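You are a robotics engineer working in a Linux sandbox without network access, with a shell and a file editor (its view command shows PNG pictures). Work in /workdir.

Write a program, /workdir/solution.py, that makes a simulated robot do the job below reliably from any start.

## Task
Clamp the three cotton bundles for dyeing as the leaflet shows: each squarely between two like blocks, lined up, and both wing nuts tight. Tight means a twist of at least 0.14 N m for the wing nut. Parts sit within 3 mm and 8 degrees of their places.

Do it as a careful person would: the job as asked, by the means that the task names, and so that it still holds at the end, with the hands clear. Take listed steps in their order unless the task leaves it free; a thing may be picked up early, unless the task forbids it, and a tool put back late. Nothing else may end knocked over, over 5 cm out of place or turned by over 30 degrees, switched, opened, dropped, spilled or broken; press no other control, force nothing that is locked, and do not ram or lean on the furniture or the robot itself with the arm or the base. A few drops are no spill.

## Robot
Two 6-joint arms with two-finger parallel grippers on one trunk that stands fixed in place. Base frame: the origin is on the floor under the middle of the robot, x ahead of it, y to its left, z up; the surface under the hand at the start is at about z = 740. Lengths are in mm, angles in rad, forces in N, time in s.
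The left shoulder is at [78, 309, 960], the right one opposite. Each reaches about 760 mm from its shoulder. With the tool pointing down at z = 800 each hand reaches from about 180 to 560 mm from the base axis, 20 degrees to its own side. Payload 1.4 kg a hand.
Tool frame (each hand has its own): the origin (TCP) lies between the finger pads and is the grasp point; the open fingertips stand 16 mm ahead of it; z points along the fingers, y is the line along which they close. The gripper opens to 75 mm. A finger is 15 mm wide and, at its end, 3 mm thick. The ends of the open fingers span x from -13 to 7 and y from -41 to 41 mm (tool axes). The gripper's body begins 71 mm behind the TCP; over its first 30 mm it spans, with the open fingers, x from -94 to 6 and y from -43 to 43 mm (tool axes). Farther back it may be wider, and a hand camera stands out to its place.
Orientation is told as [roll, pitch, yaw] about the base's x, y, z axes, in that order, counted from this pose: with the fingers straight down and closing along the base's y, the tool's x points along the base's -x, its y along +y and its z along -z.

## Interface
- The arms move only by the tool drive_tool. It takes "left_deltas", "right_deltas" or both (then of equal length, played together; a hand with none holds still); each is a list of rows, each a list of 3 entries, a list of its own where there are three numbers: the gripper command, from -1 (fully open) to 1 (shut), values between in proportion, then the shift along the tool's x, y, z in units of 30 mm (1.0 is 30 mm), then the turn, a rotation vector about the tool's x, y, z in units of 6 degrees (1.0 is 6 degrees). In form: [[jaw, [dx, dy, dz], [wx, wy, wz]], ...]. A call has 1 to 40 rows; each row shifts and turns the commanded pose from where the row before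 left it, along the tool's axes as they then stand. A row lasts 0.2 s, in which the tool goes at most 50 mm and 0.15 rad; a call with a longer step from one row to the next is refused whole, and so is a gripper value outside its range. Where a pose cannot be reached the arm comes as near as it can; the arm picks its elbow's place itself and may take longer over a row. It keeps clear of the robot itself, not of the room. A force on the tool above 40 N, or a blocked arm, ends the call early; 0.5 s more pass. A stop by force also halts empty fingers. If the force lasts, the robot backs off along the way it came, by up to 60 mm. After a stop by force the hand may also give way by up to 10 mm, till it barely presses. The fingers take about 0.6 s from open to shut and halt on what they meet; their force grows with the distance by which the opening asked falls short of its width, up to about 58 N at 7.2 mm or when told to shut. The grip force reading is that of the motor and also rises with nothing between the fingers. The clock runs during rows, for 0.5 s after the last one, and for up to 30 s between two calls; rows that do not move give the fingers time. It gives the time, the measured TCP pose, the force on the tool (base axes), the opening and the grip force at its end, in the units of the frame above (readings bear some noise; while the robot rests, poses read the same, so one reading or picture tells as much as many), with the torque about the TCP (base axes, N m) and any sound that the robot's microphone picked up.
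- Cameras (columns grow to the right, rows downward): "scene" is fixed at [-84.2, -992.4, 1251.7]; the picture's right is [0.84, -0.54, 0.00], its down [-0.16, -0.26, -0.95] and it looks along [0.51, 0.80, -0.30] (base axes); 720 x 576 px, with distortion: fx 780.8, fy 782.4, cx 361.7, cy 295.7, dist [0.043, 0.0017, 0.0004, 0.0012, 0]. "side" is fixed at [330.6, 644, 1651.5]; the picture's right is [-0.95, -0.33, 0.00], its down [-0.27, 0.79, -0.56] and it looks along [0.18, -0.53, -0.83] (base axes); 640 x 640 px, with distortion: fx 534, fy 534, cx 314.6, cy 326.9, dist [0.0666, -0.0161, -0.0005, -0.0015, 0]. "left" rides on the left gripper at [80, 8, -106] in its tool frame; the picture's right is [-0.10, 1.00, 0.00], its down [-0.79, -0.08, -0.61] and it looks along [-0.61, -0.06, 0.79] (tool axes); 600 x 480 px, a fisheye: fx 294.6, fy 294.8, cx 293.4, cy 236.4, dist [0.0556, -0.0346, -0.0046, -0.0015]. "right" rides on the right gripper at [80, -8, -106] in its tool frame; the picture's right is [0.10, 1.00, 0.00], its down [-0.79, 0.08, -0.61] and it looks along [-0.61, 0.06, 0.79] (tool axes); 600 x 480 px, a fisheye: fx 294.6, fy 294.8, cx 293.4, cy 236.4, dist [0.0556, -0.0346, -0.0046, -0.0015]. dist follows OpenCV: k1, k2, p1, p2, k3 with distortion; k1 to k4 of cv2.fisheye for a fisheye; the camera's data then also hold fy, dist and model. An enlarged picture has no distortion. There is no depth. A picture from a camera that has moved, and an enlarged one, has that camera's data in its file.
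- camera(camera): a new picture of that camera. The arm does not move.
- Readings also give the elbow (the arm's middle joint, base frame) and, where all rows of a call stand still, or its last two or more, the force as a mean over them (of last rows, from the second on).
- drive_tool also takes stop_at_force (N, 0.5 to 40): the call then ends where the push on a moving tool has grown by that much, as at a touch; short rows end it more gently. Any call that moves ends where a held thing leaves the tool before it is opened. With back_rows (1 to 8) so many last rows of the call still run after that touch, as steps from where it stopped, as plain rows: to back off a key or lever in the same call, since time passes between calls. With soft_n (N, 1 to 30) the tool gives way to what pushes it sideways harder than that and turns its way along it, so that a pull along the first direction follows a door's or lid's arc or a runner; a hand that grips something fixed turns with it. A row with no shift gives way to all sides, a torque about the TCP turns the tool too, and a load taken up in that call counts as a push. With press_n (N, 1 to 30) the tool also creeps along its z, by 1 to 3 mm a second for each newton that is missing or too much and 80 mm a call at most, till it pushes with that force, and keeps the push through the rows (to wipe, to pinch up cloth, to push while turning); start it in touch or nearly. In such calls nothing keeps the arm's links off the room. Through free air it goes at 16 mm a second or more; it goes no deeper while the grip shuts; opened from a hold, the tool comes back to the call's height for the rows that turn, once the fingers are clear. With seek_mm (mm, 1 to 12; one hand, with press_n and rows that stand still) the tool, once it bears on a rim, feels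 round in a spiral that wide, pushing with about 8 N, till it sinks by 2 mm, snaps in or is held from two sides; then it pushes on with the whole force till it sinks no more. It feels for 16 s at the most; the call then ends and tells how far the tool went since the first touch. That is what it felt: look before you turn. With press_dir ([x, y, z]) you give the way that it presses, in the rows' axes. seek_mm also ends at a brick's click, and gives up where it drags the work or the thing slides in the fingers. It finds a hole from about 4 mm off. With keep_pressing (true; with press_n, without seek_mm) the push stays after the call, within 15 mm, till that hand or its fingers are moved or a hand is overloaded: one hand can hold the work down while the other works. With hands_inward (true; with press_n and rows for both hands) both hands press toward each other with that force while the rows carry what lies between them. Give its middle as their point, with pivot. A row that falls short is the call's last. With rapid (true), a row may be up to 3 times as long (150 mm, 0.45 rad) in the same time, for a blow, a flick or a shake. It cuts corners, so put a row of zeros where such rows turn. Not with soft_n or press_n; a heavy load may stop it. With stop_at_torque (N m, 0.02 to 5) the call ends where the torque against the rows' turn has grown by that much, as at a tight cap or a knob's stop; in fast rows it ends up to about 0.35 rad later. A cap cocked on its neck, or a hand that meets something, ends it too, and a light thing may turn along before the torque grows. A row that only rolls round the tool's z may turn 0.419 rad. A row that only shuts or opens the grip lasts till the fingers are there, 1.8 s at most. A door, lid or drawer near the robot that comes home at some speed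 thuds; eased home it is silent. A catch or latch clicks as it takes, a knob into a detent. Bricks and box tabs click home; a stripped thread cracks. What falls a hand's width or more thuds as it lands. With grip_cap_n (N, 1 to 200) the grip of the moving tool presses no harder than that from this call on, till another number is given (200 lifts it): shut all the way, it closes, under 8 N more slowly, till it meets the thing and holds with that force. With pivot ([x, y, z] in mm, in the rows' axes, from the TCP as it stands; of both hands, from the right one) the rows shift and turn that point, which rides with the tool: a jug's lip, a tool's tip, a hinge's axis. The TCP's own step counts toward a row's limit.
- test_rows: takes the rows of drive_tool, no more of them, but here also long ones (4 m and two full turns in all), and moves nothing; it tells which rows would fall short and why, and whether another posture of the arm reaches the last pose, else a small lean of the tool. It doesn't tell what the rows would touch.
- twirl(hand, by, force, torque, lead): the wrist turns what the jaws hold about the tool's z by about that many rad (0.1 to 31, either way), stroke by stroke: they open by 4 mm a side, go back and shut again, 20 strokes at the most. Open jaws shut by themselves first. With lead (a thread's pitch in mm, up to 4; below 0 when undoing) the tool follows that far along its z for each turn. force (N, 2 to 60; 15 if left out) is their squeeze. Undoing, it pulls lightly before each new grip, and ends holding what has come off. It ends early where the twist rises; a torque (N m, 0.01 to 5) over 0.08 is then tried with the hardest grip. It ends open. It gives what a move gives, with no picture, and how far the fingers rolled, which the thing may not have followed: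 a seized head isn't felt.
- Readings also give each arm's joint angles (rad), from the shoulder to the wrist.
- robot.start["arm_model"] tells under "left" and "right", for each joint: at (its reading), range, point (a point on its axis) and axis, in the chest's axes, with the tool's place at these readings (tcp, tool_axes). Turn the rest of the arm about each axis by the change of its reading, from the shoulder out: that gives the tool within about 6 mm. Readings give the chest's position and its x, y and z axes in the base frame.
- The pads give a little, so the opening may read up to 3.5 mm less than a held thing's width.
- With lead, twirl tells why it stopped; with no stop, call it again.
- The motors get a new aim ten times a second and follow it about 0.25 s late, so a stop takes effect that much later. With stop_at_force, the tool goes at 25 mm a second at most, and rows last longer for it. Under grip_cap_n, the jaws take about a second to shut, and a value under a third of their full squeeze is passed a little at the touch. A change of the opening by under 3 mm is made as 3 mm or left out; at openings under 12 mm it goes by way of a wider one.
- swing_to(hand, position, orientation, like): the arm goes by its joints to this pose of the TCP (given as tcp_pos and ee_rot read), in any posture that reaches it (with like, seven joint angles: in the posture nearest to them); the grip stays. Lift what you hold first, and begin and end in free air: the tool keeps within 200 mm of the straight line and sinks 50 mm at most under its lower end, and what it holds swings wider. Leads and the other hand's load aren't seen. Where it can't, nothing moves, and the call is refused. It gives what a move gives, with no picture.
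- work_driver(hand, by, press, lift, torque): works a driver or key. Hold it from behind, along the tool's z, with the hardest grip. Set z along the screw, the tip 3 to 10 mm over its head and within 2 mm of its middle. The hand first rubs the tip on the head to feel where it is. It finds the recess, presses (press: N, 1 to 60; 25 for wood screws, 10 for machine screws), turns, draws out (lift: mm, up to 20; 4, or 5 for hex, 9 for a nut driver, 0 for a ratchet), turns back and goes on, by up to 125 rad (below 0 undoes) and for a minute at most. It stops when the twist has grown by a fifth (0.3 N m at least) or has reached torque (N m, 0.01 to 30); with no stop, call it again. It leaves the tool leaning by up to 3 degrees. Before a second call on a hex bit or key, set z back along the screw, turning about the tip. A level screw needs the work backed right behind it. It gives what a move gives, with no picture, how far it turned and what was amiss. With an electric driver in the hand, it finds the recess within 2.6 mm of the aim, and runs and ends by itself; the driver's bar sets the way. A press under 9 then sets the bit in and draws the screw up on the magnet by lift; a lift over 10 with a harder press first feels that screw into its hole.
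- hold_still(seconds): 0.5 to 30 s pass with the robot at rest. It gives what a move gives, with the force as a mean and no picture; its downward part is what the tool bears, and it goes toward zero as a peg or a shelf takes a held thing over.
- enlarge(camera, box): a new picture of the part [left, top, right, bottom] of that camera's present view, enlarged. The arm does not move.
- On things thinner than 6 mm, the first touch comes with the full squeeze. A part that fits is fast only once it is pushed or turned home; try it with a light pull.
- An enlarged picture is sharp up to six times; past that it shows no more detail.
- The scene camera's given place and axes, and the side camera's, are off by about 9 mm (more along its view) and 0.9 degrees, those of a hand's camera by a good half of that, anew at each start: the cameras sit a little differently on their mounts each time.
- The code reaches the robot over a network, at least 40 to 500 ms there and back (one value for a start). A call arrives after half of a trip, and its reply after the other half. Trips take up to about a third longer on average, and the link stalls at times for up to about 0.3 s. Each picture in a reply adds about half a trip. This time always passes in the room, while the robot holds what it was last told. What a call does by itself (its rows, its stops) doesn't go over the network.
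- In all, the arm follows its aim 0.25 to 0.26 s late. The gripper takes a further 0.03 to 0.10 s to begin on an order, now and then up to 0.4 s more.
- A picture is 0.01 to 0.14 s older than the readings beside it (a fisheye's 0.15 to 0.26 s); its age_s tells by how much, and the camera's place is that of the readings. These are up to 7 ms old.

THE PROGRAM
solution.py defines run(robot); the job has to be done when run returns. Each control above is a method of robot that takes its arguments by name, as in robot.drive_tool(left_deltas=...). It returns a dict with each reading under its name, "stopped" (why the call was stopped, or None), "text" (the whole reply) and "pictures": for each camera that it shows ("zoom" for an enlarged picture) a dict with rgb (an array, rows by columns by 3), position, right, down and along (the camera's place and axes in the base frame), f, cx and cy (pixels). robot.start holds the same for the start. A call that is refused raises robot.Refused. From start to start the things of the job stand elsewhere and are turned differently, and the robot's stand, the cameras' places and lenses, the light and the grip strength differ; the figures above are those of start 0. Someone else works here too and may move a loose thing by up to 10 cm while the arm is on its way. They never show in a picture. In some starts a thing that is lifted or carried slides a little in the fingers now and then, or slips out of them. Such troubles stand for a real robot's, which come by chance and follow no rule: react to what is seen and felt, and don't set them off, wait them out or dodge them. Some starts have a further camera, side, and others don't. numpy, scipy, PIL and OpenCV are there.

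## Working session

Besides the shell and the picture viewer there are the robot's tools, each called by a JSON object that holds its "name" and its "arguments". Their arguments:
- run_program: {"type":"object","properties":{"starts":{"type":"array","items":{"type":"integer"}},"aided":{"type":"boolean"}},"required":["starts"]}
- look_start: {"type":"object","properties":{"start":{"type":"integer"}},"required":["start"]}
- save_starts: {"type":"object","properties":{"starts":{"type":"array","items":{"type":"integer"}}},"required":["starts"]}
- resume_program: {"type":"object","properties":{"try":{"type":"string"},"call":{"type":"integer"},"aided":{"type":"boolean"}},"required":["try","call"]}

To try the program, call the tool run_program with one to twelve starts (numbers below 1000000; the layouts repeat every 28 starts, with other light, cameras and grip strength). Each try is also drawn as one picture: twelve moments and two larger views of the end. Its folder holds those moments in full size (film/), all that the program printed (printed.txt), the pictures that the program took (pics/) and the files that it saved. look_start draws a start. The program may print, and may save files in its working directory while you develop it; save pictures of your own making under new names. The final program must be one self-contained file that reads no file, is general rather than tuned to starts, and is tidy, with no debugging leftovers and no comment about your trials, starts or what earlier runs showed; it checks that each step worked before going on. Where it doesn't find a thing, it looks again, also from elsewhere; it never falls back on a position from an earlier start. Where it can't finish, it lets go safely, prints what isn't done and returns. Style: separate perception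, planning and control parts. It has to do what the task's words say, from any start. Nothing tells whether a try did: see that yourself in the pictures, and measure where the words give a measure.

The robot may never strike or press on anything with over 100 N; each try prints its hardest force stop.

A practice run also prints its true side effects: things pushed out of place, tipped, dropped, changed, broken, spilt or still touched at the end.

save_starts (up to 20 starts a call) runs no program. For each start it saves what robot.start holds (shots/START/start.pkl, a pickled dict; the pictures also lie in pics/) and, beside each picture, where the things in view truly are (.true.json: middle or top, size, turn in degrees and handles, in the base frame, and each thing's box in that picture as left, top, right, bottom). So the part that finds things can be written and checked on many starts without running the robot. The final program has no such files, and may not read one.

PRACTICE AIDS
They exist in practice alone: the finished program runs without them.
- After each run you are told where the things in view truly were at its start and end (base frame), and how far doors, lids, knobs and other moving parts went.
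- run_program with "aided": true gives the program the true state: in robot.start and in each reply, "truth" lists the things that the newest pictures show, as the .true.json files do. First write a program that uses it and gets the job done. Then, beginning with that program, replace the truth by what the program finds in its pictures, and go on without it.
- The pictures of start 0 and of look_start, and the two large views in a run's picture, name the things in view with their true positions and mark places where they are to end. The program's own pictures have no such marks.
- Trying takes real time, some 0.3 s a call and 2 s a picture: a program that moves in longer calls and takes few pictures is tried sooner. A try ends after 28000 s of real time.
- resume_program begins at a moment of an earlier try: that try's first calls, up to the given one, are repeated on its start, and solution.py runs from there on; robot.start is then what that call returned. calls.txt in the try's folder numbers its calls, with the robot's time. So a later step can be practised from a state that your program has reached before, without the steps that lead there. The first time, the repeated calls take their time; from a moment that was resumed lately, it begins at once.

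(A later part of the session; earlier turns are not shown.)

```bash
cd /workdir/dev; cat p5_plan.py
```

```text
# ======================================================================================
# Planning
# ======================================================================================

@dataclass
class Grip:
    """How a kind of part is held."""
    width: float
    force: float
    tip_height: float                    # of the fingertips over the part's underside
    yaw: float = 0.0                     # of the tool in the part's frame
    across: float = 0.0                  # from the part's origin to the middle between the jaws
    pitch: float = 14 * DEG              # the one that suits best

    @property
    def opening(self):
        return min(WIDEST_OPENING, round(self.width + 22))

    @property
    def release(self):
        return round(self.width + 12)


GRIPS = {'round': Grip(38, 30, 7.0),
         'square': Grip(33.6, 30, 7.0),
         'triangle': Grip(37.5, 30, 7.0, across=6.25),
         'bundle': Grip(52, 15, 4.5),
         'bar': Grip(40, 55, 3.0, pitch=3 * DEG),
         'nut': Grip(36, 200, 6.0, yaw=math.pi / 2)}
STUD_GRIP = Grip(6, 55, 50)
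PITCHES = np.array([14, 3, 24, -8, 33, 41, 46]) * DEG
FINE_PITCHES = PITCHES[:4]
PAD_MIDDLE, FINGERTIP = (-1.0, 0.0, 11.0), [(6.5, 0.0, 16.0), (-6.5, 0.0, 16.0)]
HOOK_GAP, HOOK_HEIGHT = 12, 2.5          # where the fingertips come down to hook an edge: behind it, over the table
SHUT_TIPS = [(x, y, 16.0) for x in (-6.5, 6.5) for y in (-2.5, 2.5)]
TABLE_GRID = np.array([(x, y, TABLE_Z) for x in range(240, 620, 20) for y in range(-640, 660, 20)])
LOOK_HEIGHT = 45.0
IMPOSSIBLE = 100.0
STROKE_END = 90 * DEG                    # of the hand, to either side of the arm's direction


def grasp_pose(grip, pitch, flip=0.0):
    """The tool's pose in the frame of a part that it grips."""
    tool = tool_pose((0, 0, 0), 0.0, pitch)
    tool[:3, 3] = -apply(tool, PAD_MIDDLE)[0], 0, grip.tip_height - apply(tool, FINGERTIP)[:, 2].min()
    return shift(y=grip.across) @ turn(z=grip.yaw + flip) @ tool


def ways_to_hold(shape, pitches):
    """The grasps of a kind of part at these pitches, each with its cost."""
    grip = GRIPS[shape.name]
    return [(2.5 * abs(pitch - grip.pitch), grasp_pose(grip, pitch, flip))
            for pitch in pitches for flip in ((0.0, math.pi) if grip.across else (0.0,))]


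def squared_in_jaws(held):
    """The pose in the tool's frame that a part takes when the jaws shut on its flat y faces."""
    across = np.array([0.0, math.copysign(1, held[1, 1]), 0.0])
    return pose(rotation(np.cross(held[:3, 1], across)) @ held[:3, :3], held[:3, 3] * (1, 0, 1))


def tool_yaw(tool):
    return math.atan2(-tool[0, 1], tool[1, 1])


def gap(shape, place, part, floor=0.0):
    """About the least distance, up to 40 mm, from a shape at a pose to what of a part rises above the floor."""
    bodies = [body for body in part.shape.bodies if part.position[2] + body.vertices[:, 2].max() > floor]
    points = apply(inverse(part.pose) @ place, shape.points)
    points = points[(points[:, 2] < part.shape.height + 40) & (np.hypot(*points[:, :2].T) < part.shape.radius + 60)]
    if not len(points) or not bodies:
        return 40.0
    edges = apply(inverse(place) @ part.pose, np.vstack([body.points for body in bodies]))
    return float(min(*(body.distance(points).min() for body in bodies), shape.distance(edges).min(), 40.0))


@dataclass
class Move:
    """An arm that takes a part by a grasp, and the pose to which it is to bring the part."""
    cost: float
    arm: Arm
    grasp: np.ndarray
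    goal: np.ndarray


def easiest(moves):
    return min((move for move in moves if move.cost < IMPOSSIBLE), key=lambda move: move.cost, default=None)


class Planner:
    """Chooses arms, grasps, places and paths from what the scene knows."""

    def __init__(self, scene):
        self.scene = scene
        self.failed_grasps = []          # poses of the tool; the next attempt comes from another side

    def clearance(self, shape, place, *ignored, floor=0.0):
        return min((gap(shape, place, part, floor) for part in self.scene.standing(*ignored)), default=40.0)

    # ---------------------------------------------------------------- paths

    @staticmethod
    def within_reach(arm, tool):
        """The pose, drawn in or raised forward as far as the elbow and the wrist need it."""
        for _ in range(40):
            elbow, wrist = arm.joints(arm.reading_for(tool, rounds=1))[2:4]
            azimuth = arm.polar(tool[:3, 3])[0]
            if elbow < JOINT_RANGES[2, 0] - 0.03:
                tool = shift(*-4 * heading(azimuth)) @ tool
            elif wrist > JOINT_RANGES[3, 1]:
                tool = pose(rotation(1.5 * DEG * heading(azimuth - math.pi / 2)) @ tool[:3, :3], tool[:3, 3])
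            else:
                break
        return tool

    def sweep(self, arm, start, end):
        """Poses from start to end, round the arm's root and the way that the wrist can turn."""
        def unfold(tool):
            azimuth, radius = arm.polar(tool[:3, 3])
            yaw = azimuth + wrap(tool_yaw(tool) - azimuth)
            return np.array([azimuth, radius, tool[2, 3], yaw]), turn(z=-yaw) @ pose(tool[:3, :3])

        (first, first_lean), (last, last_lean) = unfold(start), unfold(end)
        count = 1 + int(max(length(end[:3, 3] - start[:3, 3]) / 30, abs(last[3] - first[3]) / 0.25))
        poses = []
        for share in np.linspace(0, 1, count + 1):
            azimuth, radius, z, yaw = first + (last - first) * share
            tool = level_pose(*arm.point(azimuth, radius, z), yaw) @ blend(first_lean, last_lean, share)
            poses.append(self.within_reach(arm, tool))
        return poses

    def route(self, arm, goal):
        """Up, across and down to the goal, no higher than is needed to pass well clear of things."""
        start = arm.pose
        bodies = [(gripper_shape(5 * math.ceil(arm.opening / 5)), np.eye(4))]
        bodies += [(part.shape, part.local.value) for part in self.scene.parts if part.holder is arm]
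        for height in TABLE_Z + np.array([160] if self.scene.missing() else [40, 65, 90, 115, 135, 160]):
            path = self.sweep(arm, *(shift(z=max(0, height - tool[2, 3])) @ tool for tool in (start, goal)))
            if all(self.clearance(shape, tool @ local) > 14 for tool in path for shape, local in bodies) \
                    and not any(map(arm.meets_body, path)):
                break
        return path

    @staticmethod
    def facing(arm, position, target):
        """The tool's pose at a position from which its camera has the target in the free part of its picture."""
        yaw, pitch = math.atan2(*(target - position)[1::-1]), 0.0
        for _ in range(3):
            sight = target - apply(tool_pose(position, yaw, pitch), arm.lens[:3, 3])
            pitch = math.atan2(length(sight[:2]), -sight[2]) - 17 * DEG
        return tool_pose(position, yaw, pitch)

    def watch_poses(self, watcher, worker, tool):
        """Two poses from which the watcher together best sees the bar's ends past the worker at this pose."""
        base = self.scene.base.pose
        middle = apply(base, (0, 0, 60))
        ends = apply(base, [(x, 0, z) for x in STUDS for z in (BOARD_TOP + 10, STUD_TOP + 15)])
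        busy, gripper, back = worker.skeleton(tool), gripper_shape(40), inverse(tool)

        def keeps_off(watching):
            return nearest(np.vstack([watcher.skeleton(watching), watching[:3, 3]]), np.vstack([busy, ends])) > 150

        poses, gains = [], []
        for offset, radius, z in itertools.product(range(-60, 31, 10), range(240, 600, 50), range(900, 1110, 40)):
            position = watcher.point(watcher.polar(middle)[0] - offset * DEG * watcher.side, radius, z)
            watching = self.facing(watcher, position, middle)
            if not 230 < position[0] < 560 or watcher.slack(watching) < 0.05 or watcher.meets_body(watching) \
                    or not keeps_off(watching):
                continue
            eye = apply(watching, watcher.lens[:3, 3])
            free = ~gripper.hides(apply(back, eye), apply(back, ends), 12.0)
            free &= [nearest(np.linspace(eye, end, 20), busy[:15]) > 60 for end in ends]
            sights = ends[1::2] - eye
            worth = (0.1 + 0.9 * free.reshape(2, 2).all(1)) * (400 / np.linalg.norm(sights, axis=1)) ** 2
            worth *= ramp(unit(eye - middle)[2], 0.2, 0.45)
            poses.append(watching)
            gains.append([w * (np.eye(3) - np.outer(s, s)) for w, s in zip(worth, unit(sights))])
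        gains = np.reshape(gains, (-1, 2, 3, 3))
        doubts = np.trace(np.linalg.inv(gains[:, None] + gains + 0.05 * np.eye(3)), axis1=3, axis2=4).sum(2)
        for pair in np.transpose(np.unravel_index(np.argsort(doubts, axis=None), doubts.shape)):
            if all(map(keeps_off, self.sweep(watcher, *(poses[k] for k in pair)))):
                return [poses[k] for k in pair]
        return []

    # ---------------------------------------------------------------- grasps

    def strain(self, arm, tool, opening, *ignored):
        """How awkward it is to work at this pose of the tool; at least IMPOSSIBLE where it cannot be done."""
        slack = min(arm.slack(tool), arm.slack(shift(z=30) @ tool) + 0.02)
        gripper = gripper_shape(opening)
        heights = apply(tool, gripper.corners)[:, 2]
        if slack < 0 or heights[gripper.corners[:, 2] < -20].min() < TABLE_Z + 7 or arm.meets_body(tool):
            return IMPOSSIBLE * (2 + abs(slack))
        clearance = self.clearance(gripper, tool, *ignored, floor=heights.min() - 1.0)
        if clearance < 2.5:
            return IMPOSSIBLE + 2.5 - clearance
        failures = sum(length(twist_between(tool, failed) * (1, 1, 1, 50, 50, 50)) < 30
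                       for failed in self.failed_grasps)
        return 4 * max(0.0, 0.2 - slack) + max(0.0, 1 - clearance / 12) + 0.15 * abs(arm.joints(tool)[5]) + failures

    def best_turn(self, arm, part, place, grasp, opening=None):
        """The least strain of holding the part at a place by this grasp, and the place turned to suit."""
        opening = opening or GRIPS[part.shape.name].release
        turned = [place @ like for like in part.shape.likenesses()]
        return min(((self.strain(arm, each @ grasp, opening, part), each) for each in turned),
                   key=lambda option: option[0])

    def pickups(self, part, pitches, offsets=(0,)):
        """For each arm and way to hold the part: its cost, the arm and the grasp."""
        for arm, (cost, way), offset in itertools.product(self.scene.arms, ways_to_hold(part.shape, pitches), offsets):
            if arm.polar(part.position)[1] < 720 + abs(offset):
                grasp = shift(offset) @ way
                strain, turned = self.best_turn(arm, part, part.pose, grasp, GRIPS[part.shape.name].opening)
                if strain < IMPOSSIBLE:
                    yield strain + cost + abs(offset) / 60, arm, inverse(part.pose) @ turned @ grasp

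    def goal_strain(self, arm, part, goal, grasp):
        """The strain of holding the part at its goal; a nut also has to be turned there."""
        if part.shape is NUT:
            return self.stroke_strain(arm, part, goal, grasp)
        return self.best_turn(arm, part, goal, grasp)[0]

    def direct(self, part, goal):
        """The easiest way to take the part to the goal in one go, or None."""
        return easiest(Move(cost + self.goal_strain(arm, part, goal, grasp), arm, grasp, goal) for cost, arm, grasp
                       in self.pickups(part, FINE_PITCHES, (0, -30, 30) if part.shape is BAR else (0,)))

    @staticmethod
    def stroke_room(arm, tool):
        """How far the hand may still turn clockwise."""
        return wrap(tool_yaw(tool) - arm.polar(tool[:3, 3])[0]) + STROKE_END

    def stroke_start(self, arm, place, grasp):
        """The tool's pose at which it grips a nut for the longest stroke."""
        tools = [place @ like @ grasp for like in NUT.likenesses()]
        return min(tools, key=lambda tool: abs(self.stroke_room(arm, tool) - STROKE_END - 15 * DEG))

    def stroke_strain(self, arm, nut, place, grasp):
        """The strain of turning a nut at this place through whole strokes."""
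        middle = arm.polar(place[:3, 3])[0] - tool_yaw(place @ grasp)
        return max(self.strain(arm, place @ turn(z=middle + angle) @ grasp, GRIPS['nut'].release, nut)
                   for angle in (-STROKE_END, 0, STROKE_END))

    def turning(self, nut):
        """The easiest arm and grasp by which to turn a nut that is on its stud, or None."""
        return easiest(Move(cost + self.stroke_strain(arm, nut, nut.pose, grasp), arm, grasp, nut.pose)
                       for arm in self.scene.arms for cost, grasp in ways_to_hold(NUT, FINE_PITCHES))

    # ---------------------------------------------------------------- bringing parts within reach

    def room(self, part, points, yaw, kept_free=()):
        """At each of the points, how far the part would keep from all else, and from the table's edge."""
        spine, girth = (np.linspace(-135, 135, 10), 24) if part.shape is BAR else ([0.0], part.shape.radius)
        discs = points[:, None] + np.outer(spine, heading(yaw)) + (0, 0, 5)
        others = [(other.shape, other.pose) for other in self.scene.standing(part)] + list(kept_free)
        rooms = [shape.solids[0].distance(apply(inverse(place), discs)).min(1) for shape, place in others]
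        inside = [min(map(self.scene.room_on_table, row[[0, -1]])) for row in discs]
        return np.min(rooms, axis=0) - girth, np.array(inside) - girth

    def spots(self, part, points, yaw, kept_free=()):
        """Those of the points at which the part may stand, each with the room that it has there."""
        rooms, inside = self.room(part, points, yaw, kept_free)
        return [(point, room) for point, room in zip(points, np.minimum(rooms, inside - 10)) if room > 10]

    def useful_grasps(self, arm, part, goal=None):
        """The grasps by which the arm could take the part on to its goal, if it has one."""
        grasps = [grasp for _, grasp in ways_to_hold(part.shape, FINE_PITCHES[:3])]
        return [grasp for grasp in grasps
                if goal is not None and self.goal_strain(arm, part, goal, grasp) < IMPOSSIBLE] or grasps

    def taking_strain(self, arm, part, place, grasps):
        """How awkward it would be for the arm to take the part from this place by one of the grasps."""
        return min(self.best_turn(arm, part, place, grasp, GRIPS[part.shape.name].opening)[0] for grasp in grasps)

    def relay(self, part, receiver, final_goal, kept_free):
        """A move that sets the part down on the table where the receiving arm gets at it well, or None."""
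        grasps = self.useful_grasps(receiver, part, final_goal)
        elsewhere = TABLE_GRID[np.linalg.norm(TABLE_GRID - part.position, axis=1) > 30]
        pitches = FINE_PITCHES if part.shape is BAR else PITCHES
        pickups = sorted(self.pickups(part, pitches), key=lambda pickup: pickup[0])
        yaws = np.arange(0, 180, 15) * DEG if part.shape is BAR else [0.0]
        options = [(max(0, abs(receiver.polar(point)[1] - 370) - 80) / 25 + max(0, arm.polar(point)[1] - 480) / 50
                    + max(0, 50 - room) / 15 + length(point - part.position) / 400, arm, point, yaw)
                   for yaw in yaws if pickups for point, room in self.spots(part, elsewhere, yaw, kept_free)
                   for arm in {pickup[1] for pickup in pickups}]
        moves = []
        for awkwardness, arm, point, yaw in sorted(options, key=lambda option: option[0])[:150]:
            if moves and awkwardness > easiest(moves).cost - 1:
                break
            if part.shape is not BAR:
                yaw = np.mean([each.polar(point)[0] for each in (arm, receiver)]) - GRIPS[part.shape.name].yaw
            goal = level_pose(*point, yaw)
            awkwardness += self.taking_strain(receiver, part, goal, grasps)
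            own = [pickup for pickup in pickups if pickup[1] is arm][:4]
            moves += [Move(cost + awkwardness + self.best_turn(arm, part, goal, grasp)[0], arm, grasp, goal)
                      for cost, _, grasp in own if awkwardness < IMPOSSIBLE]
            moves = [move for move in moves if move.cost < IMPOSSIBLE]
        return easiest(moves)

    @staticmethod
    def press_pose(arm, point, roll):
        """The pose, as upright as the arm's reach allows, at which the shut fingertips bear on a point."""
        for pitch in np.arange(0, 56, 3) * DEG:
            tool = tool_pose((0, 0, 0), arm.polar(point)[0], pitch) @ turn(z=roll)
            tips = apply(tool, SHUT_TIPS)
            tool[:3, 3] = point - (*tips[:, :2].mean(0), tips[:, 2].min())
            if arm.slack(tool) > 0.06:
                break
        return tool

    @staticmethod
    def purchases(part, way):
        """Where the fingertips may bear, from the part's foot, to draw it that way; each with its risk of slipping."""
        top = np.array([0, 0, HUB_TOP if part.shape is NUT else part.shape.height])
        across = abs(way @ part.pose[:3, 1])
        if part.shape is BAR and across > math.cos(32 * DEG):
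            yield 6 * (1 - across), (0, 0, HOOK_HEIGHT) - way * (GRIPS['bar'].width / 2 + HOOK_GAP) / across
        yield 4 if part.shape is BAR else 0, top

    def drag(self, part, receiver):
        """How to draw in a part that no grasp reaches: the arm and the poses of its shut fingers, or None."""
        yaw = yaw_of(part.pose)
        steps = np.array([(x, y, 0) for x in range(-200, 1, 10) for y in range(-300, 301, 20)])
        points = flat_on_table(part.pose)[:3, 3] + steps
        options = [(length(point - part.position) / 100 + max(0, 35 - room) / 8 + max(0, arm.polar(point)[1] - 490) / 15
                    + 3 * (arm is not receiver), arm, point)
                   for point, room in self.spots(part, points, yaw)
                   for arm in self.scene.arms if arm.polar(point)[1] < 560]
        best, grasps = (IMPOSSIBLE, None), self.useful_grasps(receiver, part)
        for awkwardness, taker, point in sorted(options, key=lambda option: option[0])[:200]:
            if awkwardness > best[0] - 0.5:
                break
            track = np.linspace(part.position, point, 2 + int(length(point - part.position) / 25))
            rooms = self.room(part, track, yaw)[0]
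            blocked = rooms[1:].min() < min(8, rooms[0])
            if blocked or self.taking_strain(taker, part, level_pose(*point, yaw), grasps) >= IMPOSSIBLE:
                continue
            purchases = self.purchases(part, unit(point - part.position))
            for (risk, purchase), arm, roll in itertools.product(purchases, self.scene.arms, (-90 * DEG, 90 * DEG)):
                if arm.polar(part.position)[1] < 750 and awkwardness + risk < best[0]:
                    tools = [self.press_pose(arm, each + purchase, roll) for each in track]
                    strain = risk + max(self.strain(arm, tool, 0, part) for tool in tools)
                    strain += 8 * max(0, tilt_of(tools[0]) - 35 * DEG)
                    best = min(best, (awkwardness + strain, (arm, tools)), key=lambda option: option[0])
        return best[1]

    # ---------------------------------------------------------------- the base

    @staticmethod
    def stretch(arm, *base_poses):
        """For each pose of the base, by how much it lies outside the ring in which the arm turns a nut at ease."""
        grasp = grasp_pose(GRIPS['nut'], PITCHES[0])
        for reach in range(475, 410, -5):
            hub = arm.point(0.0, reach, TABLE_Z + BAR_TOP + 30)
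            if min(arm.slack(level_pose(*hub, yaw) @ grasp) for yaw in (0.0, math.pi)) > 0.09:
                break
        radii = np.array([[arm.polar(apply(place, (x, 0, 0)))[1] for x in (*STUDS, 0)] for place in base_poses])
        return np.maximum(radii.max(1) - reach, 260 - radii.min(1))

    def builder(self, base_pose):
        """The arm that best reaches the base at this pose."""
        return min(self.scene.arms, key=lambda arm: self.stretch(arm, base_pose)[0])

    def base_move(self):
        """Where to slide the base so that one arm reaches both studs: the path, and the parts in its way."""
        base, best = self.scene.base, (math.inf, None, [])
        steps = range(-200, 201, 20)
        goals = [level_pose(*base.position + (x, y, 0), yaw_of(base.pose) + yaw * DEG)
                 for x in steps for y in steps for yaw in (0, -12, 12, -25, 25, -40, 40, -55, 55)]
        options = []
        for goal, stretch in zip(goals, np.min([self.stretch(arm, *goals) for arm in self.scene.arms], axis=0)):
            if stretch < -8:
                ends = apply(goal, [(x, 0, 0) for x in STUDS]) - apply(base.pose, [(x, 0, 0) for x in STUDS])
                twist = abs(wrap(yaw_of(goal) - yaw_of(base.pose)))
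                options.append((np.linalg.norm(ends, axis=1).mean() + 100 * twist + 2 * max(0, stretch + 25), goal))
        for cost, goal in sorted(options, key=lambda option: option[0]):
            if cost > best[0]:
                break
            if min(self.scene.room_on_table(corner) for corner in apply(goal, BASE.solids[0].vertices)) < 15:
                continue
            path = [blend(base.pose, goal, share) for share in np.linspace(0, 1, 6)[1:]]
            gaps = {part: [BASE.solids[0].distance(apply(inverse(place) @ part.pose, part.shape.points)).min()
                           for place in path] for part in self.scene.standing(base) if part.holder is None}
            in_way = [part for part in gaps if min(gaps[part]) < 10 or gaps[part][-1] < 22]
            cost += sum(1000 if part.shape is BAR else 90 for part in in_way)
            best = min(best, (cost, path, in_way), key=lambda option: option[0])
        return best[1:]

    def stud_grasp(self, path):
        """The easiest arm and grasp by which to slide the base along the path, or None."""
        base, moves = self.scene.base, []
        for arm, x, pitch, yaw in itertools.product(self.scene.arms, STUDS, PITCHES[:5], np.arange(0, 360, 20) * DEG):
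            grasp = shift(x) @ turn(z=yaw) @ grasp_pose(STUD_GRIP, pitch)
            cost = sum(self.strain(arm, place @ grasp, 40, base) for place in (base.pose, path[-1]))
            travel = length((path[-1] @ grasp - base.pose @ grasp)[:3, 3])
            moves.append(Move(cost + abs(pitch) - travel / 30, arm, grasp, path[-1]))
        return easiest(moves)
```

```bash
cd /workdir/dev; cat lg.sh lib.py fitview.py pics.py tail.py build.py; cat p6_control.py
```

```text
#!/bin/bash
# lg.sh RUN [from] [to] : short log
f=$(ls -d /workdir/runs/$1* | head -1)/log.txt
awk -v a=${2:-0} -v b=${3:-99999} '/^\[/{n=substr($1,2)+0} n>=a&&n<=b' $f | grep -E "${4:-CHECKPOINT|TROUBLE|> |line_up|down|sits|FAIL|REFUSED|Error|stop|reach}" | cut -c1-${5:-170}
import glob,os,pickle,sys
_d=os.path.dirname(os.path.abspath(__file__))
for _f in sorted(glob.glob(_d+'/p[0-9]_*.py')): exec(compile(open(_f).read(),_f,'exec'))
from mont import mont
sys.path.insert(0,'/workdir')
np.set_printoptions(precision=2,suppress=True,linewidth=200)
def overlay(view,items,S=2,crop=None):
    im=cv2.resize(view.rgb.astype(np.uint8),None,fx=S,fy=S,interpolation=cv2.INTER_CUBIC); allp=[]
    for shape,place in items:
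        e=project_edges(view,shape,place); allp.append(e.uv)
        for p,o in zip(e.uv,e.outline): cv2.circle(im,tuple(int(round(x*16)) for x in (p+.5)*S-.5),14,(255,0,255) if o else (0,255,0),-1,cv2.LINE_AA,4)
    if crop and len(np.vstack(allp)):
        p=np.vstack(allp)*S; c=(p.min(0)+p.max(0))/2; r=(p.max(0)-p.min(0)).max()/2+crop
        im=cv2.getRectSubPix(im,(int(2*r),int(2*r)),tuple(c))
    return im
def true_pose(t): return level_pose(t['centre'][0],t['centre'][1],t['foot_top_z'][0],t['yaw']*DEG)
def reading_pose(r,h): return pose(Rotation.from_euler('xyz',r[h+'_ee_rot']).as_matrix()@FINGERS_DOWN,r[h+'_tcp_pos'])
def restored(run,call):
    from layouts import start
    run=run if '/' in run else glob.glob(f'/workdir/runs/{run}*')[0]
    fs=sorted(glob.glob(run+'/state_*.pkl')); f=[x for x in fs if int(x[-8:-4])<=call][-1]; st=pickle.load(open(f,'rb'))
    class R: pass
    r=R(); r.start=start(int(run.split('start')[-1])%28); job=Job(r)
    t=open(_d+'/tail.py').read(); exec(t[t.index('def _restore'):t.index('def checkpoint')],globals()); _restore(job,st); return job
"""fitview.py RUNFOLDER fit numbers... [refit] -> m.png (magenta/green: fit; yellow: expected)"""
from lib import *
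import json
from PIL import Image
SH={s.name:s for s in BLOCKS+[BUNDLE,BAR,BASE,NUT,PALM,gripper_shape(39)]}
sh=lambda n: SH[n] if isinstance(n,str) else finger_shape(n)
def picture(run,call):
    calls=[int(l.split()[0]) for l in open(run+'/calls.txt') if l.split()[-1] in('camera','enlarge')]
    fs=sorted((f for f in glob.glob(run+'/pics/*.png') if not os.path.basename(f).startswith('000')),key=lambda f:int(os.path.basename(f).split('_')[0]))
    f=fs[calls.index(call)-len(calls)]; j=json.load(open(f[:-3]+'json')); j['rgb']=np.array(Image.open(f).convert('RGB')); return j
def load(run,f):
    v=View(picture(run,f['call'])); v.screens=[(sh(n),p,m) for n,p,m in f['screens']]; return v
def folder(x): return x if '/' in x else glob.glob(f'/workdir/runs/{x}*')[0]
if __name__=='__main__':
    run=folder(sys.argv[1]); F=pickle.load(open(run+'/fits.pkl','rb')); ims=[]; A=sys.argv[2:]
    for i in [int(x) for x in A if x.isdigit()]:
        f=F[i]; v=load(run,f); s=sh(f['shape']); place,sup=f['place'],f['support']
        if 'refit' in A: fit=match(v,s,f['expected'],f['doubt']); place,sup=fit.place,fit.support
        e=project_edges(v,s,place); ext=np.ptp(e.uv,axis=0).max() if len(e.uv) else 600; S=int(np.clip(450/ext,1,8))
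        im=overlay(v,[(s,place)] if 'bare' not in A else [],S=S,crop=None if 'full' in A or 'bare' in A else 60); im=cv2.resize(im,(600,int(600*im.shape[0]/im.shape[1])))
        cv2.putText(im,'#%d c%d %s %.2f'%(i,f['call'],f['shape'],sup),(4,22),0,.7,(255,0,0),2); ims.append(im)
    mont(ims,cols=min(3,len(ims)),w=600 if len(ims)<7 else 480)
"""pics.py RUN call... -> m.png"""
from fitview import *
run=folder(sys.argv[1]); ims=[]
for c in map(int,sys.argv[2:]):
    im=picture(run,c)['rgb'].copy(); im=cv2.resize(im,(600,int(600*im.shape[0]/im.shape[1]))); cv2.putText(im,'c%d'%c,(4,22),0,.7,(255,0,0),2); ims.append(im)
mont(ims,cols=min(3,len(ims)),w=600 if len(ims)<7 else 480)


# ---------------------------------------------------------------- development only
import pickle as _pickle, time as _time, traceback as _tb
np.set_printoptions(precision=1, suppress=True, linewidth=200)
_LOG = open('log.txt', 'w'); _FITS = []; _TRUTHS = []; _ST = dict(call=0, truth=None, t=0)
def log(*a): print('[%d %.0fs]' % (_ST['call'], _ST['t']), *a, file=_LOG, flush=True)
def _fmt(t): return '(%.1f %.1f %.1f|%.1f %.1f %.1f)' % (*t[:3], *(t[3:] / DEG))
def _abs(p): return '(%.1f %.1f %.1f yaw %.1f tilt %.1f)' % (*p[:3, 3], yaw_of(p) / DEG, tilt_of(p) / DEG)
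class _Proxy:
    def __init__(s, robot): s._r = robot; s.start = robot.start; s.Refused = robot.Refused
    def __getattr__(s, name):
        def call(**k):
            _ST['call'] += 1
            try: r = getattr(s._r, name)(**k)
            except Exception as e: log('REFUSED', name, e); raise
            if r.get('truth'): _ST['truth'] = r['truth']
            if 'time' in r: _ST['t'] = r['time']
            if name not in ('camera', 'enlarge'):
                h = 'left' if 'left_deltas' in k or k.get('hand') == 'left' else 'right'
                o = {a: b for a, b in k.items() if 'deltas' not in a}
                log(name, h, len(k.get(h + '_deltas', [])), o or '', r.get(h + '_tcp_pos'), 'F', r.get(h + '_mean force') or r.get(h + '_force'), 'T', r.get(h + '_wrist_torque'), 'w', r.get(h + '_grip_width'), r.get(h + '_gripper_force'), r['stopped'] or '',
                    *[l for l in r['text'].split('\n') if (':' not in l[:26] and 'joints allow' not in l) or 'sound' in l.lower() or 'heard' in l.lower()][:3])
            return r
        return call
def _true(part):
    T = _ST['truth']
    if not T: return None
    if isinstance(T, dict): T = T['things']
    c = [t for t in T if part.shape.name in t['name'].split()]
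    if not c: return None
    t = min(c, key=lambda t: length(np.array(t['centre']) - part.position - (0, 0, part.shape.height / 2)))
    z = t['foot_top_z'][0] if not t.get('tilt') or part.shape is BASE else t['centre'][2] - part.shape.height / 2
    return level_pose(*(np.array(t['centre']) - 6.25 * ('triangle' in t['name']) * heading((t['yaw'] + 90) * DEG))[:2], z, t['yaw'] * DEG), t.get('tilt', 0)
def _err(job, part):
    t = _true(part)
    if t is None: return ''
    d = part.position - t[0][:3, 3]; out = 'err %s %.1f' % (d, wrap(yaw_of(part.pose) - yaw_of(t[0]), part.shape.symmetry) / DEG)
    b = _true(job.base)
    if b is not None and part is not job.base and part.holder is not None:
        a = inverse(job.base.pose) @ part.pose; c = inverse(b[0]) @ t[0]
        out = 'onbase est %s true %s %s' % (_abs(a), _abs(c), t[1])
    return out
_match = match
def match(view, shape, expected, doubt):
    fit = _match(view, shape, expected, doubt)
    nm = lambda s: s.name if s.name != 'finger' else round(np.abs(s.corners[:, 1]).min() * 2)
    _FITS.append(dict(call=getattr(view, 'call', 0), shape=nm(shape), expected=expected, doubt=doubt, screens=[(nm(s), p, m) for s, p, m in view.screens], place=fit.place, support=fit.support, shown=fit.shown))
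    return fit
def _wrap(cls, name, after):
    f = getattr(cls, name)
    def g(self, *a, **k):
        r = f(self, *a, **k); after(self, r, *a); return r
    setattr(cls, name, g)
_wrap(Scene, '_view', lambda s, v, *a: setattr(v, 'call', _ST['call']))
def _m(tag):
    def after(s, ok, view, part, *a):
        f = _FITS[-1]
        log(' ', tag, '#%d' % (len(_FITS) - 1), part.shape.name, s.parts.index(part), 'OK' if ok else 'FAIL', 'sup %.2f shown %.2f d %.0f' % (f['support'], f['shown'], length(f['place'][:3, 3])), _fmt(twist_between(f['expected'], f['place'])), _err(s, part) if ok else '')
    return after
_wrap(Scene, 'measure', _m('measure')); _wrap(Scene, '_adopt', _m('adopt'))
_wrap(Scene, 'calibrate_camera', lambda s, ok, arm: log('calibrate', arm.calibrated, '%.2f' % max(f['support'] for f in _FITS[-7:]), _fmt(twist_between(np.eye(4), arm.mount.value))))
def _state(job):
    s = job.scene; H = [None, s.base] + s.arms
    return dict(cov=s.estimate.covariance.copy(), values=[u.value for u in s.estimate.unknowns], parts=[(H.index(p.holder), p.found) for p in s.parts], table=s.table_outline, depth=s.table_depth,
                arms=[(a.read, a.lens, a.opening, job.hands[a].jaw) for a in s.arms], slots=[s.parts.index(x.part) if x.part else None for x in getattr(job, 'slots', [])],
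                lenses={a.name: {k: v for k, v in job.scene.robot.start['pictures'][a.name].items() if k != 'rgb'} for a in s.arms}, call=_ST['call'])
def _restore(job, st):
    s = job.scene; H = [None, s.base] + s.arms
    s.estimate.covariance[:] = st['cov']; s.table_outline = st['table']; s.table_depth = st.get('depth', 660)
    for u, v in zip(s.estimate.unknowns, st['values']): u.value = v
    for p, (h, f) in zip(s.parts, st['parts']): p.holder, p.found = H[h], f
    for a, (r, l, o, j) in zip(s.arms, st['arms']): a.read, a.lens, a.opening, job.hands[a].jaw = r, l, o, j
    for x, i in zip(getattr(job, 'slots', []), st['slots']):
        x.part = None if i is None else s.parts[i]
        if x.part:
            x.part.settled = x.shape is not NUT
            if x.is_pocket: x.part.local.reset(x.shape.turned_like(x.place, x.part.local.value), SEATED)
def checkpoint(job, tag):
    _pickle.dump(_state(job), open('state_%04d.pkl' % _ST['call'], 'wb')); log('CHECKPOINT', tag)
def report(job):
    for a in job.scene.arms: log(a.name, 'errors', a.errors.value[:12] / DEG, a.errors.value[12:])
    for i, p in enumerate(job.scene.parts): log(i, p.shape.name, _abs(p.pose) if p.found else 'MISSING')
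def _trace(name):
    if not hasattr(Job, name): return
    f = getattr(Job, name)
    def g(self, *a, **k):
        d = lambda x: '%s%d' % (x.shape.name, self.scene.parts.index(x)) if isinstance(x, Part) else getattr(x, 'label', None) or (x.arm.name if hasattr(x, 'arm') else '')
        if name in ('fit_bar', 'start_nut', 'tighten'): verdict(self, self.scene.robot, False)
        if name in CHECKPOINTS: checkpoint(self, name + ' ' + ' '.join(map(d, a)))
        else: log('>', name, *map(d, a))
        try: return f(self, *a, **k)
        except Trouble as e: log('TROUBLE in', name, e); raise
    setattr(Job, name, g)
CHECKPOINTS = ['fill', 'slide_base', 'tighten', 'draw_in']
for _n in CHECKPOINTS + ['survey', 'take', 'set_down', 'recover', 'bring', 'insert', 'start_nut', 'fit_bar']: _trace(_n)
def verdict(job, px, show=True):
    """True errors of the parts on the base, from the practice aid."""
    if not _ST['truth']: return
    T = px.camera(camera='scene').get('truth'); T = T['things'] if isinstance(T, dict) else T
    b = [t for t in T if 'base' in t['name'].split()][0]; B = level_pose(*b['centre'][:2], TABLE_Z, b['yaw'] * DEG)
    e = job.base.pose; dy = wrap(yaw_of(e) - yaw_of(B), math.pi)
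    def centroid(t):
        c = np.array(t['centre'], float)
        return c - 6.25 * heading((t['yaw'] + 90) * DEG) if 'triangle' in t['name'] else c
    B = level_pose(*b['centre'][:2], TABLE_Z, yaw_of(e) - dy); out = []
    for s in job.slots:
        c = [(t, apply(inverse(B), centroid(t)) - s.place[:3, 3] - (0, 0, s.shape.height / 2)) for t in T if s.shape.name in t['name'].split()]
        if not c or s.part is None: continue
        t, d = min(c, key=lambda o: length(o[1]))
        out.append('%s(%.0f %.0f|%.0f)' % (s.shape.name[:2], d[0], d[1], wrap(t['yaw'] * DEG - yaw_of(B), s.shape.symmetry) / DEG if s.shape is not NUT else t['centre'][2]))
        if show: log('true', s.label, d, 'est', _fmt(twist_between(s.shape.turned_like(s.place, s.part.local.value), s.part.local.value)))
    log('VERDICT', *out); _TRUTHS.append((_ST['call'], T)); _pickle.dump(_TRUTHS, open('truths.pkl', 'wb'))
    if show: print(*out)
RESUME = None; MAIN = None
def run(robot):
    px = _Proxy(robot); t0 = _time.process_time()
    if RESUME:
        st = _pickle.loads(__import__('base64').b64decode(RESUME)); _ST['call'] = st['call']
        px.start = dict(robot.start, pictures={k: dict(v, rgb=np.zeros((480, 600, 3))) for k, v in st['lenses'].items()})
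    job = Job(px)
    if RESUME: _restore(job, st)
    try: MAIN(job) if MAIN else job.run()
    except Exception: log(_tb.format_exc()); print(_tb.format_exc().strip().split("\n")[-1])
    report(job); checkpoint(job, 'end')
    try: verdict(job, px)
    except Exception: log(_tb.format_exc())
    _pickle.dump(_FITS, open('fits.pkl', 'wb'))
    print('calls', _ST['call'], 'sim', _ST['t'], 'cpu %.0f' % (_time.process_time() - t0), 'missing', [p.shape.name for p in job.scene.parts if not p.found])
"""build.py [final] [main=FILE] [resume=STATE.pkl]"""
import glob,sys,base64,os
d=os.path.dirname(os.path.abspath(__file__)); a=dict((x.split('=')+[1])[:2] for x in sys.argv[1:])
s=''.join(open(f).read() for f in sorted(glob.glob(d+'/p[0-9]_*.py')))
import re
s=re.sub(r'\n{4,}','\n\n\n',s)
if 'final' in a:
    s=re.sub(r'(?m)^ +log\(.*\n','',s); assert not re.search(r'\b(_fmt|_abs|_err|log)\(',s.replace('math.log(',''))
if 'final' not in a:
    s+=open(d+'/tail.py').read()
    if 'resume' in a: s+='RESUME = %r\n'%base64.b64encode(open(a['resume'],'rb').read()).decode()
    if 'main' in a: s+=open(a['main']).read()+'\nMAIN = main\n'
compile(s,'solution.py','exec'); open(d+'/../solution.py','w').write(s); print(len(s.split('\n')),'lines')


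# ======================================================================================
# Control
# ======================================================================================

FAST, SLOW, CREEP = 36.0, 12.0, 4.0      # millimetres in a row
ROW_TURN = 0.13
MOST_ROWS = 40


class Trouble(Exception):
    """A step went wrong, and has to be planned anew."""


def steps_between(start, end, speed):
    """The poses along a straight move, one for each row."""
    twist = twist_between(start, end)
    count = max(1, math.ceil(max(length(twist[:3]) / speed, length(twist[3:]) / ROW_TURN)))
    return [start @ twist_pose(twist * (k + 1) / count) for k in range(count)]


class Hand:
    """Moves an arm's tool to true poses, and works its gripper."""

    def __init__(self, robot, planner, arm):
        self.robot, self.planner, self.arm = robot, planner, arm
        self.jaw = -1.0
        self.reply = robot.start

    def _send(self, twists, **options):
        rows = [[self.jaw, (twist[:3] / 30).tolist(), (twist[3:] / (6 * DEG)).tolist()] for twist in twists]
        try:
            self.reply = self.robot.drive_tool(**{self.arm.name + '_deltas': rows}, **options)
        except self.robot.Refused as refusal:
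            raise Trouble(str(refusal)) from refusal
        self.arm.note(self.reply)

    def _wait(self, rows, **options):
        self._send(np.zeros((rows, 6)), **options)

    def drive(self, *legs, speed=FAST, rest=2, **options):
        """Go along each leg, a list of poses, with a pause between one leg and the next."""
        reads = [self.arm.read]
        for leg in legs:
            for tool in leg:
                reads += steps_between(reads[-1], self.arm.reading_for(tool), speed)
            reads.append(reads[-1])
        reads += reads[-1:] * (rest - 1)
        for first in range(0, len(reads) - 1, MOST_ROWS):
            batch = reads[first:first + MOST_ROWS + 1]
            self._send(map(twist_between, batch, batch[1:]), **options)
            if self.reply['stopped']:
                raise Trouble(self.reply['stopped'])
            if length((self.arm.read - batch[-1])[:3, 3]) > 18:
                raise Trouble('the arm did not get there')

    def _run_up(self, goal):
        """A pose from which the joints come to the goal always the same way, which takes up their play."""
        sideways = heading(self.arm.polar(goal[:3, 3])[0] + math.pi / 2)
        return pose(rotation((0, 0, 1 * DEG)) @ goal[:3, :3], goal[:3, 3] + 4 * sideways + (0, 0, 6))

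    def travel(self, goal):
        """Go to a pose in free air, over the top of whatever stands between."""
        goal = self.planner.within_reach(self.arm, goal)
        run_up = self._run_up(goal)
        step = twist_between(self.arm.pose, goal)
        near = length((goal - self.arm.pose)[:2, 3]) < 12 and length(step[3:]) < 0.2
        route = [] if near else self.planner.route(self.arm, run_up)
        self.drive(*[leg for leg in (route[:1], route[1:], [run_up], [goal]) if leg])

    def rise(self, height, speed=SLOW):
        self.drive([self.planner.within_reach(self.arm, shift(z=height) @ self.arm.pose)], speed=speed)

    def touch_down(self, tool):
        """Come down to a pose, or to where the held part meets the table before that."""
        self.drive([shift(z=7) @ tool], speed=SLOW, rest=1)
        with contextlib.suppress(Trouble):
            self.drive([tool], speed=CREEP / 2, stop_at_force=12)

    def stir(self, tool, width):
        """Circle ever wider about a pose, so that a hole which rests on a stud finds it."""
        self.drive([shift(*(1 + (width - 1) * share) * heading(6 * math.pi * share)) @ tool
                    for share in np.linspace(0, 1, 34)] + [tool], speed=SLOW)

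    def hook(self, tools):
        """Come down behind a part, go along the poses, and lift off; gives the pose reached."""
        self.drive(tools[:1], tools[1:], speed=SLOW)
        reached = self.arm.pose
        self.rise(LOOK_HEIGHT)
        return reached

    def drag(self, tools):
        """Go along the poses while pressing down lightly, make up for the lag, and lift off; gives the pose reached."""
        def pressing():
            return {'press_n': 5, 'press_dir': (-self.arm.pose[2, :3]).tolist()}

        self.drive([shift(z=3) @ tools[0]], speed=SLOW, rest=1)
        self._wait(6, **pressing())
        for leg in (tools, tools[-1:]):
            sunk = shift(z=(self.arm.pose - leg[0])[2, 3])
            with contextlib.suppress(Trouble):
                self.drive([sunk @ tool for tool in leg], speed=2 * CREEP, **pressing())
        reached = self.arm.pose
        with contextlib.suppress(Trouble):
            self.rise(LOOK_HEIGHT)
        return reached

    def screw(self, axis, angle, advance, sideways=(0.0, 0.0)):
        """Turn clockwise about the upright line through a point, which meanwhile sinks and shifts sideways.

        Gives the angle turned, and the torque against it.  A sharp rise of the torque ends the turn.
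        """
        start, shares = self.arm.pose, np.linspace(0, 1, 1 + math.ceil(abs(angle) / 0.12))[1:]
        guard = {'stop_at_torque': 0.15} if abs(angle) > 0.5 else {}
        with contextlib.suppress(Trouble):
            self.drive([level_pose(*axis + share * np.r_[sideways, -advance], -share * angle) @ shift(*-axis) @ start
                        for share in shares], rest=3, **guard)
        turned = wrap(tool_yaw(start) - tool_yaw(self.arm.pose) - angle / 2) + angle / 2
        return turned, self.reply[self.arm.name + '_wrist_torque'][2]

    def set_opening(self, opening):
        """The fingers go to this opening during the next move."""
        self.jaw = 1 - 2 * opening / WIDEST_OPENING

    def open(self, opening):
        self.set_opening(opening)
        self._wait(3)

    def close(self, force):
        """Shut the fingers with this force; gives the width of what they hold."""
        self.jaw = 1.0
        self._wait(6, grip_cap_n=force)
        return self.arm.opening

    def parked(self):
        azimuth, radius = self.arm.polar(self.arm.pose[:3, 3])
        return azimuth * self.arm.side > 0 and self.arm.pose[2, 3] > TABLE_Z + 150

    def park(self):
        azimuth = 25 * DEG * self.arm.side
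        self.travel(tool_pose(self.arm.point(azimuth, 280, 940), azimuth, PITCHES[0]))
```

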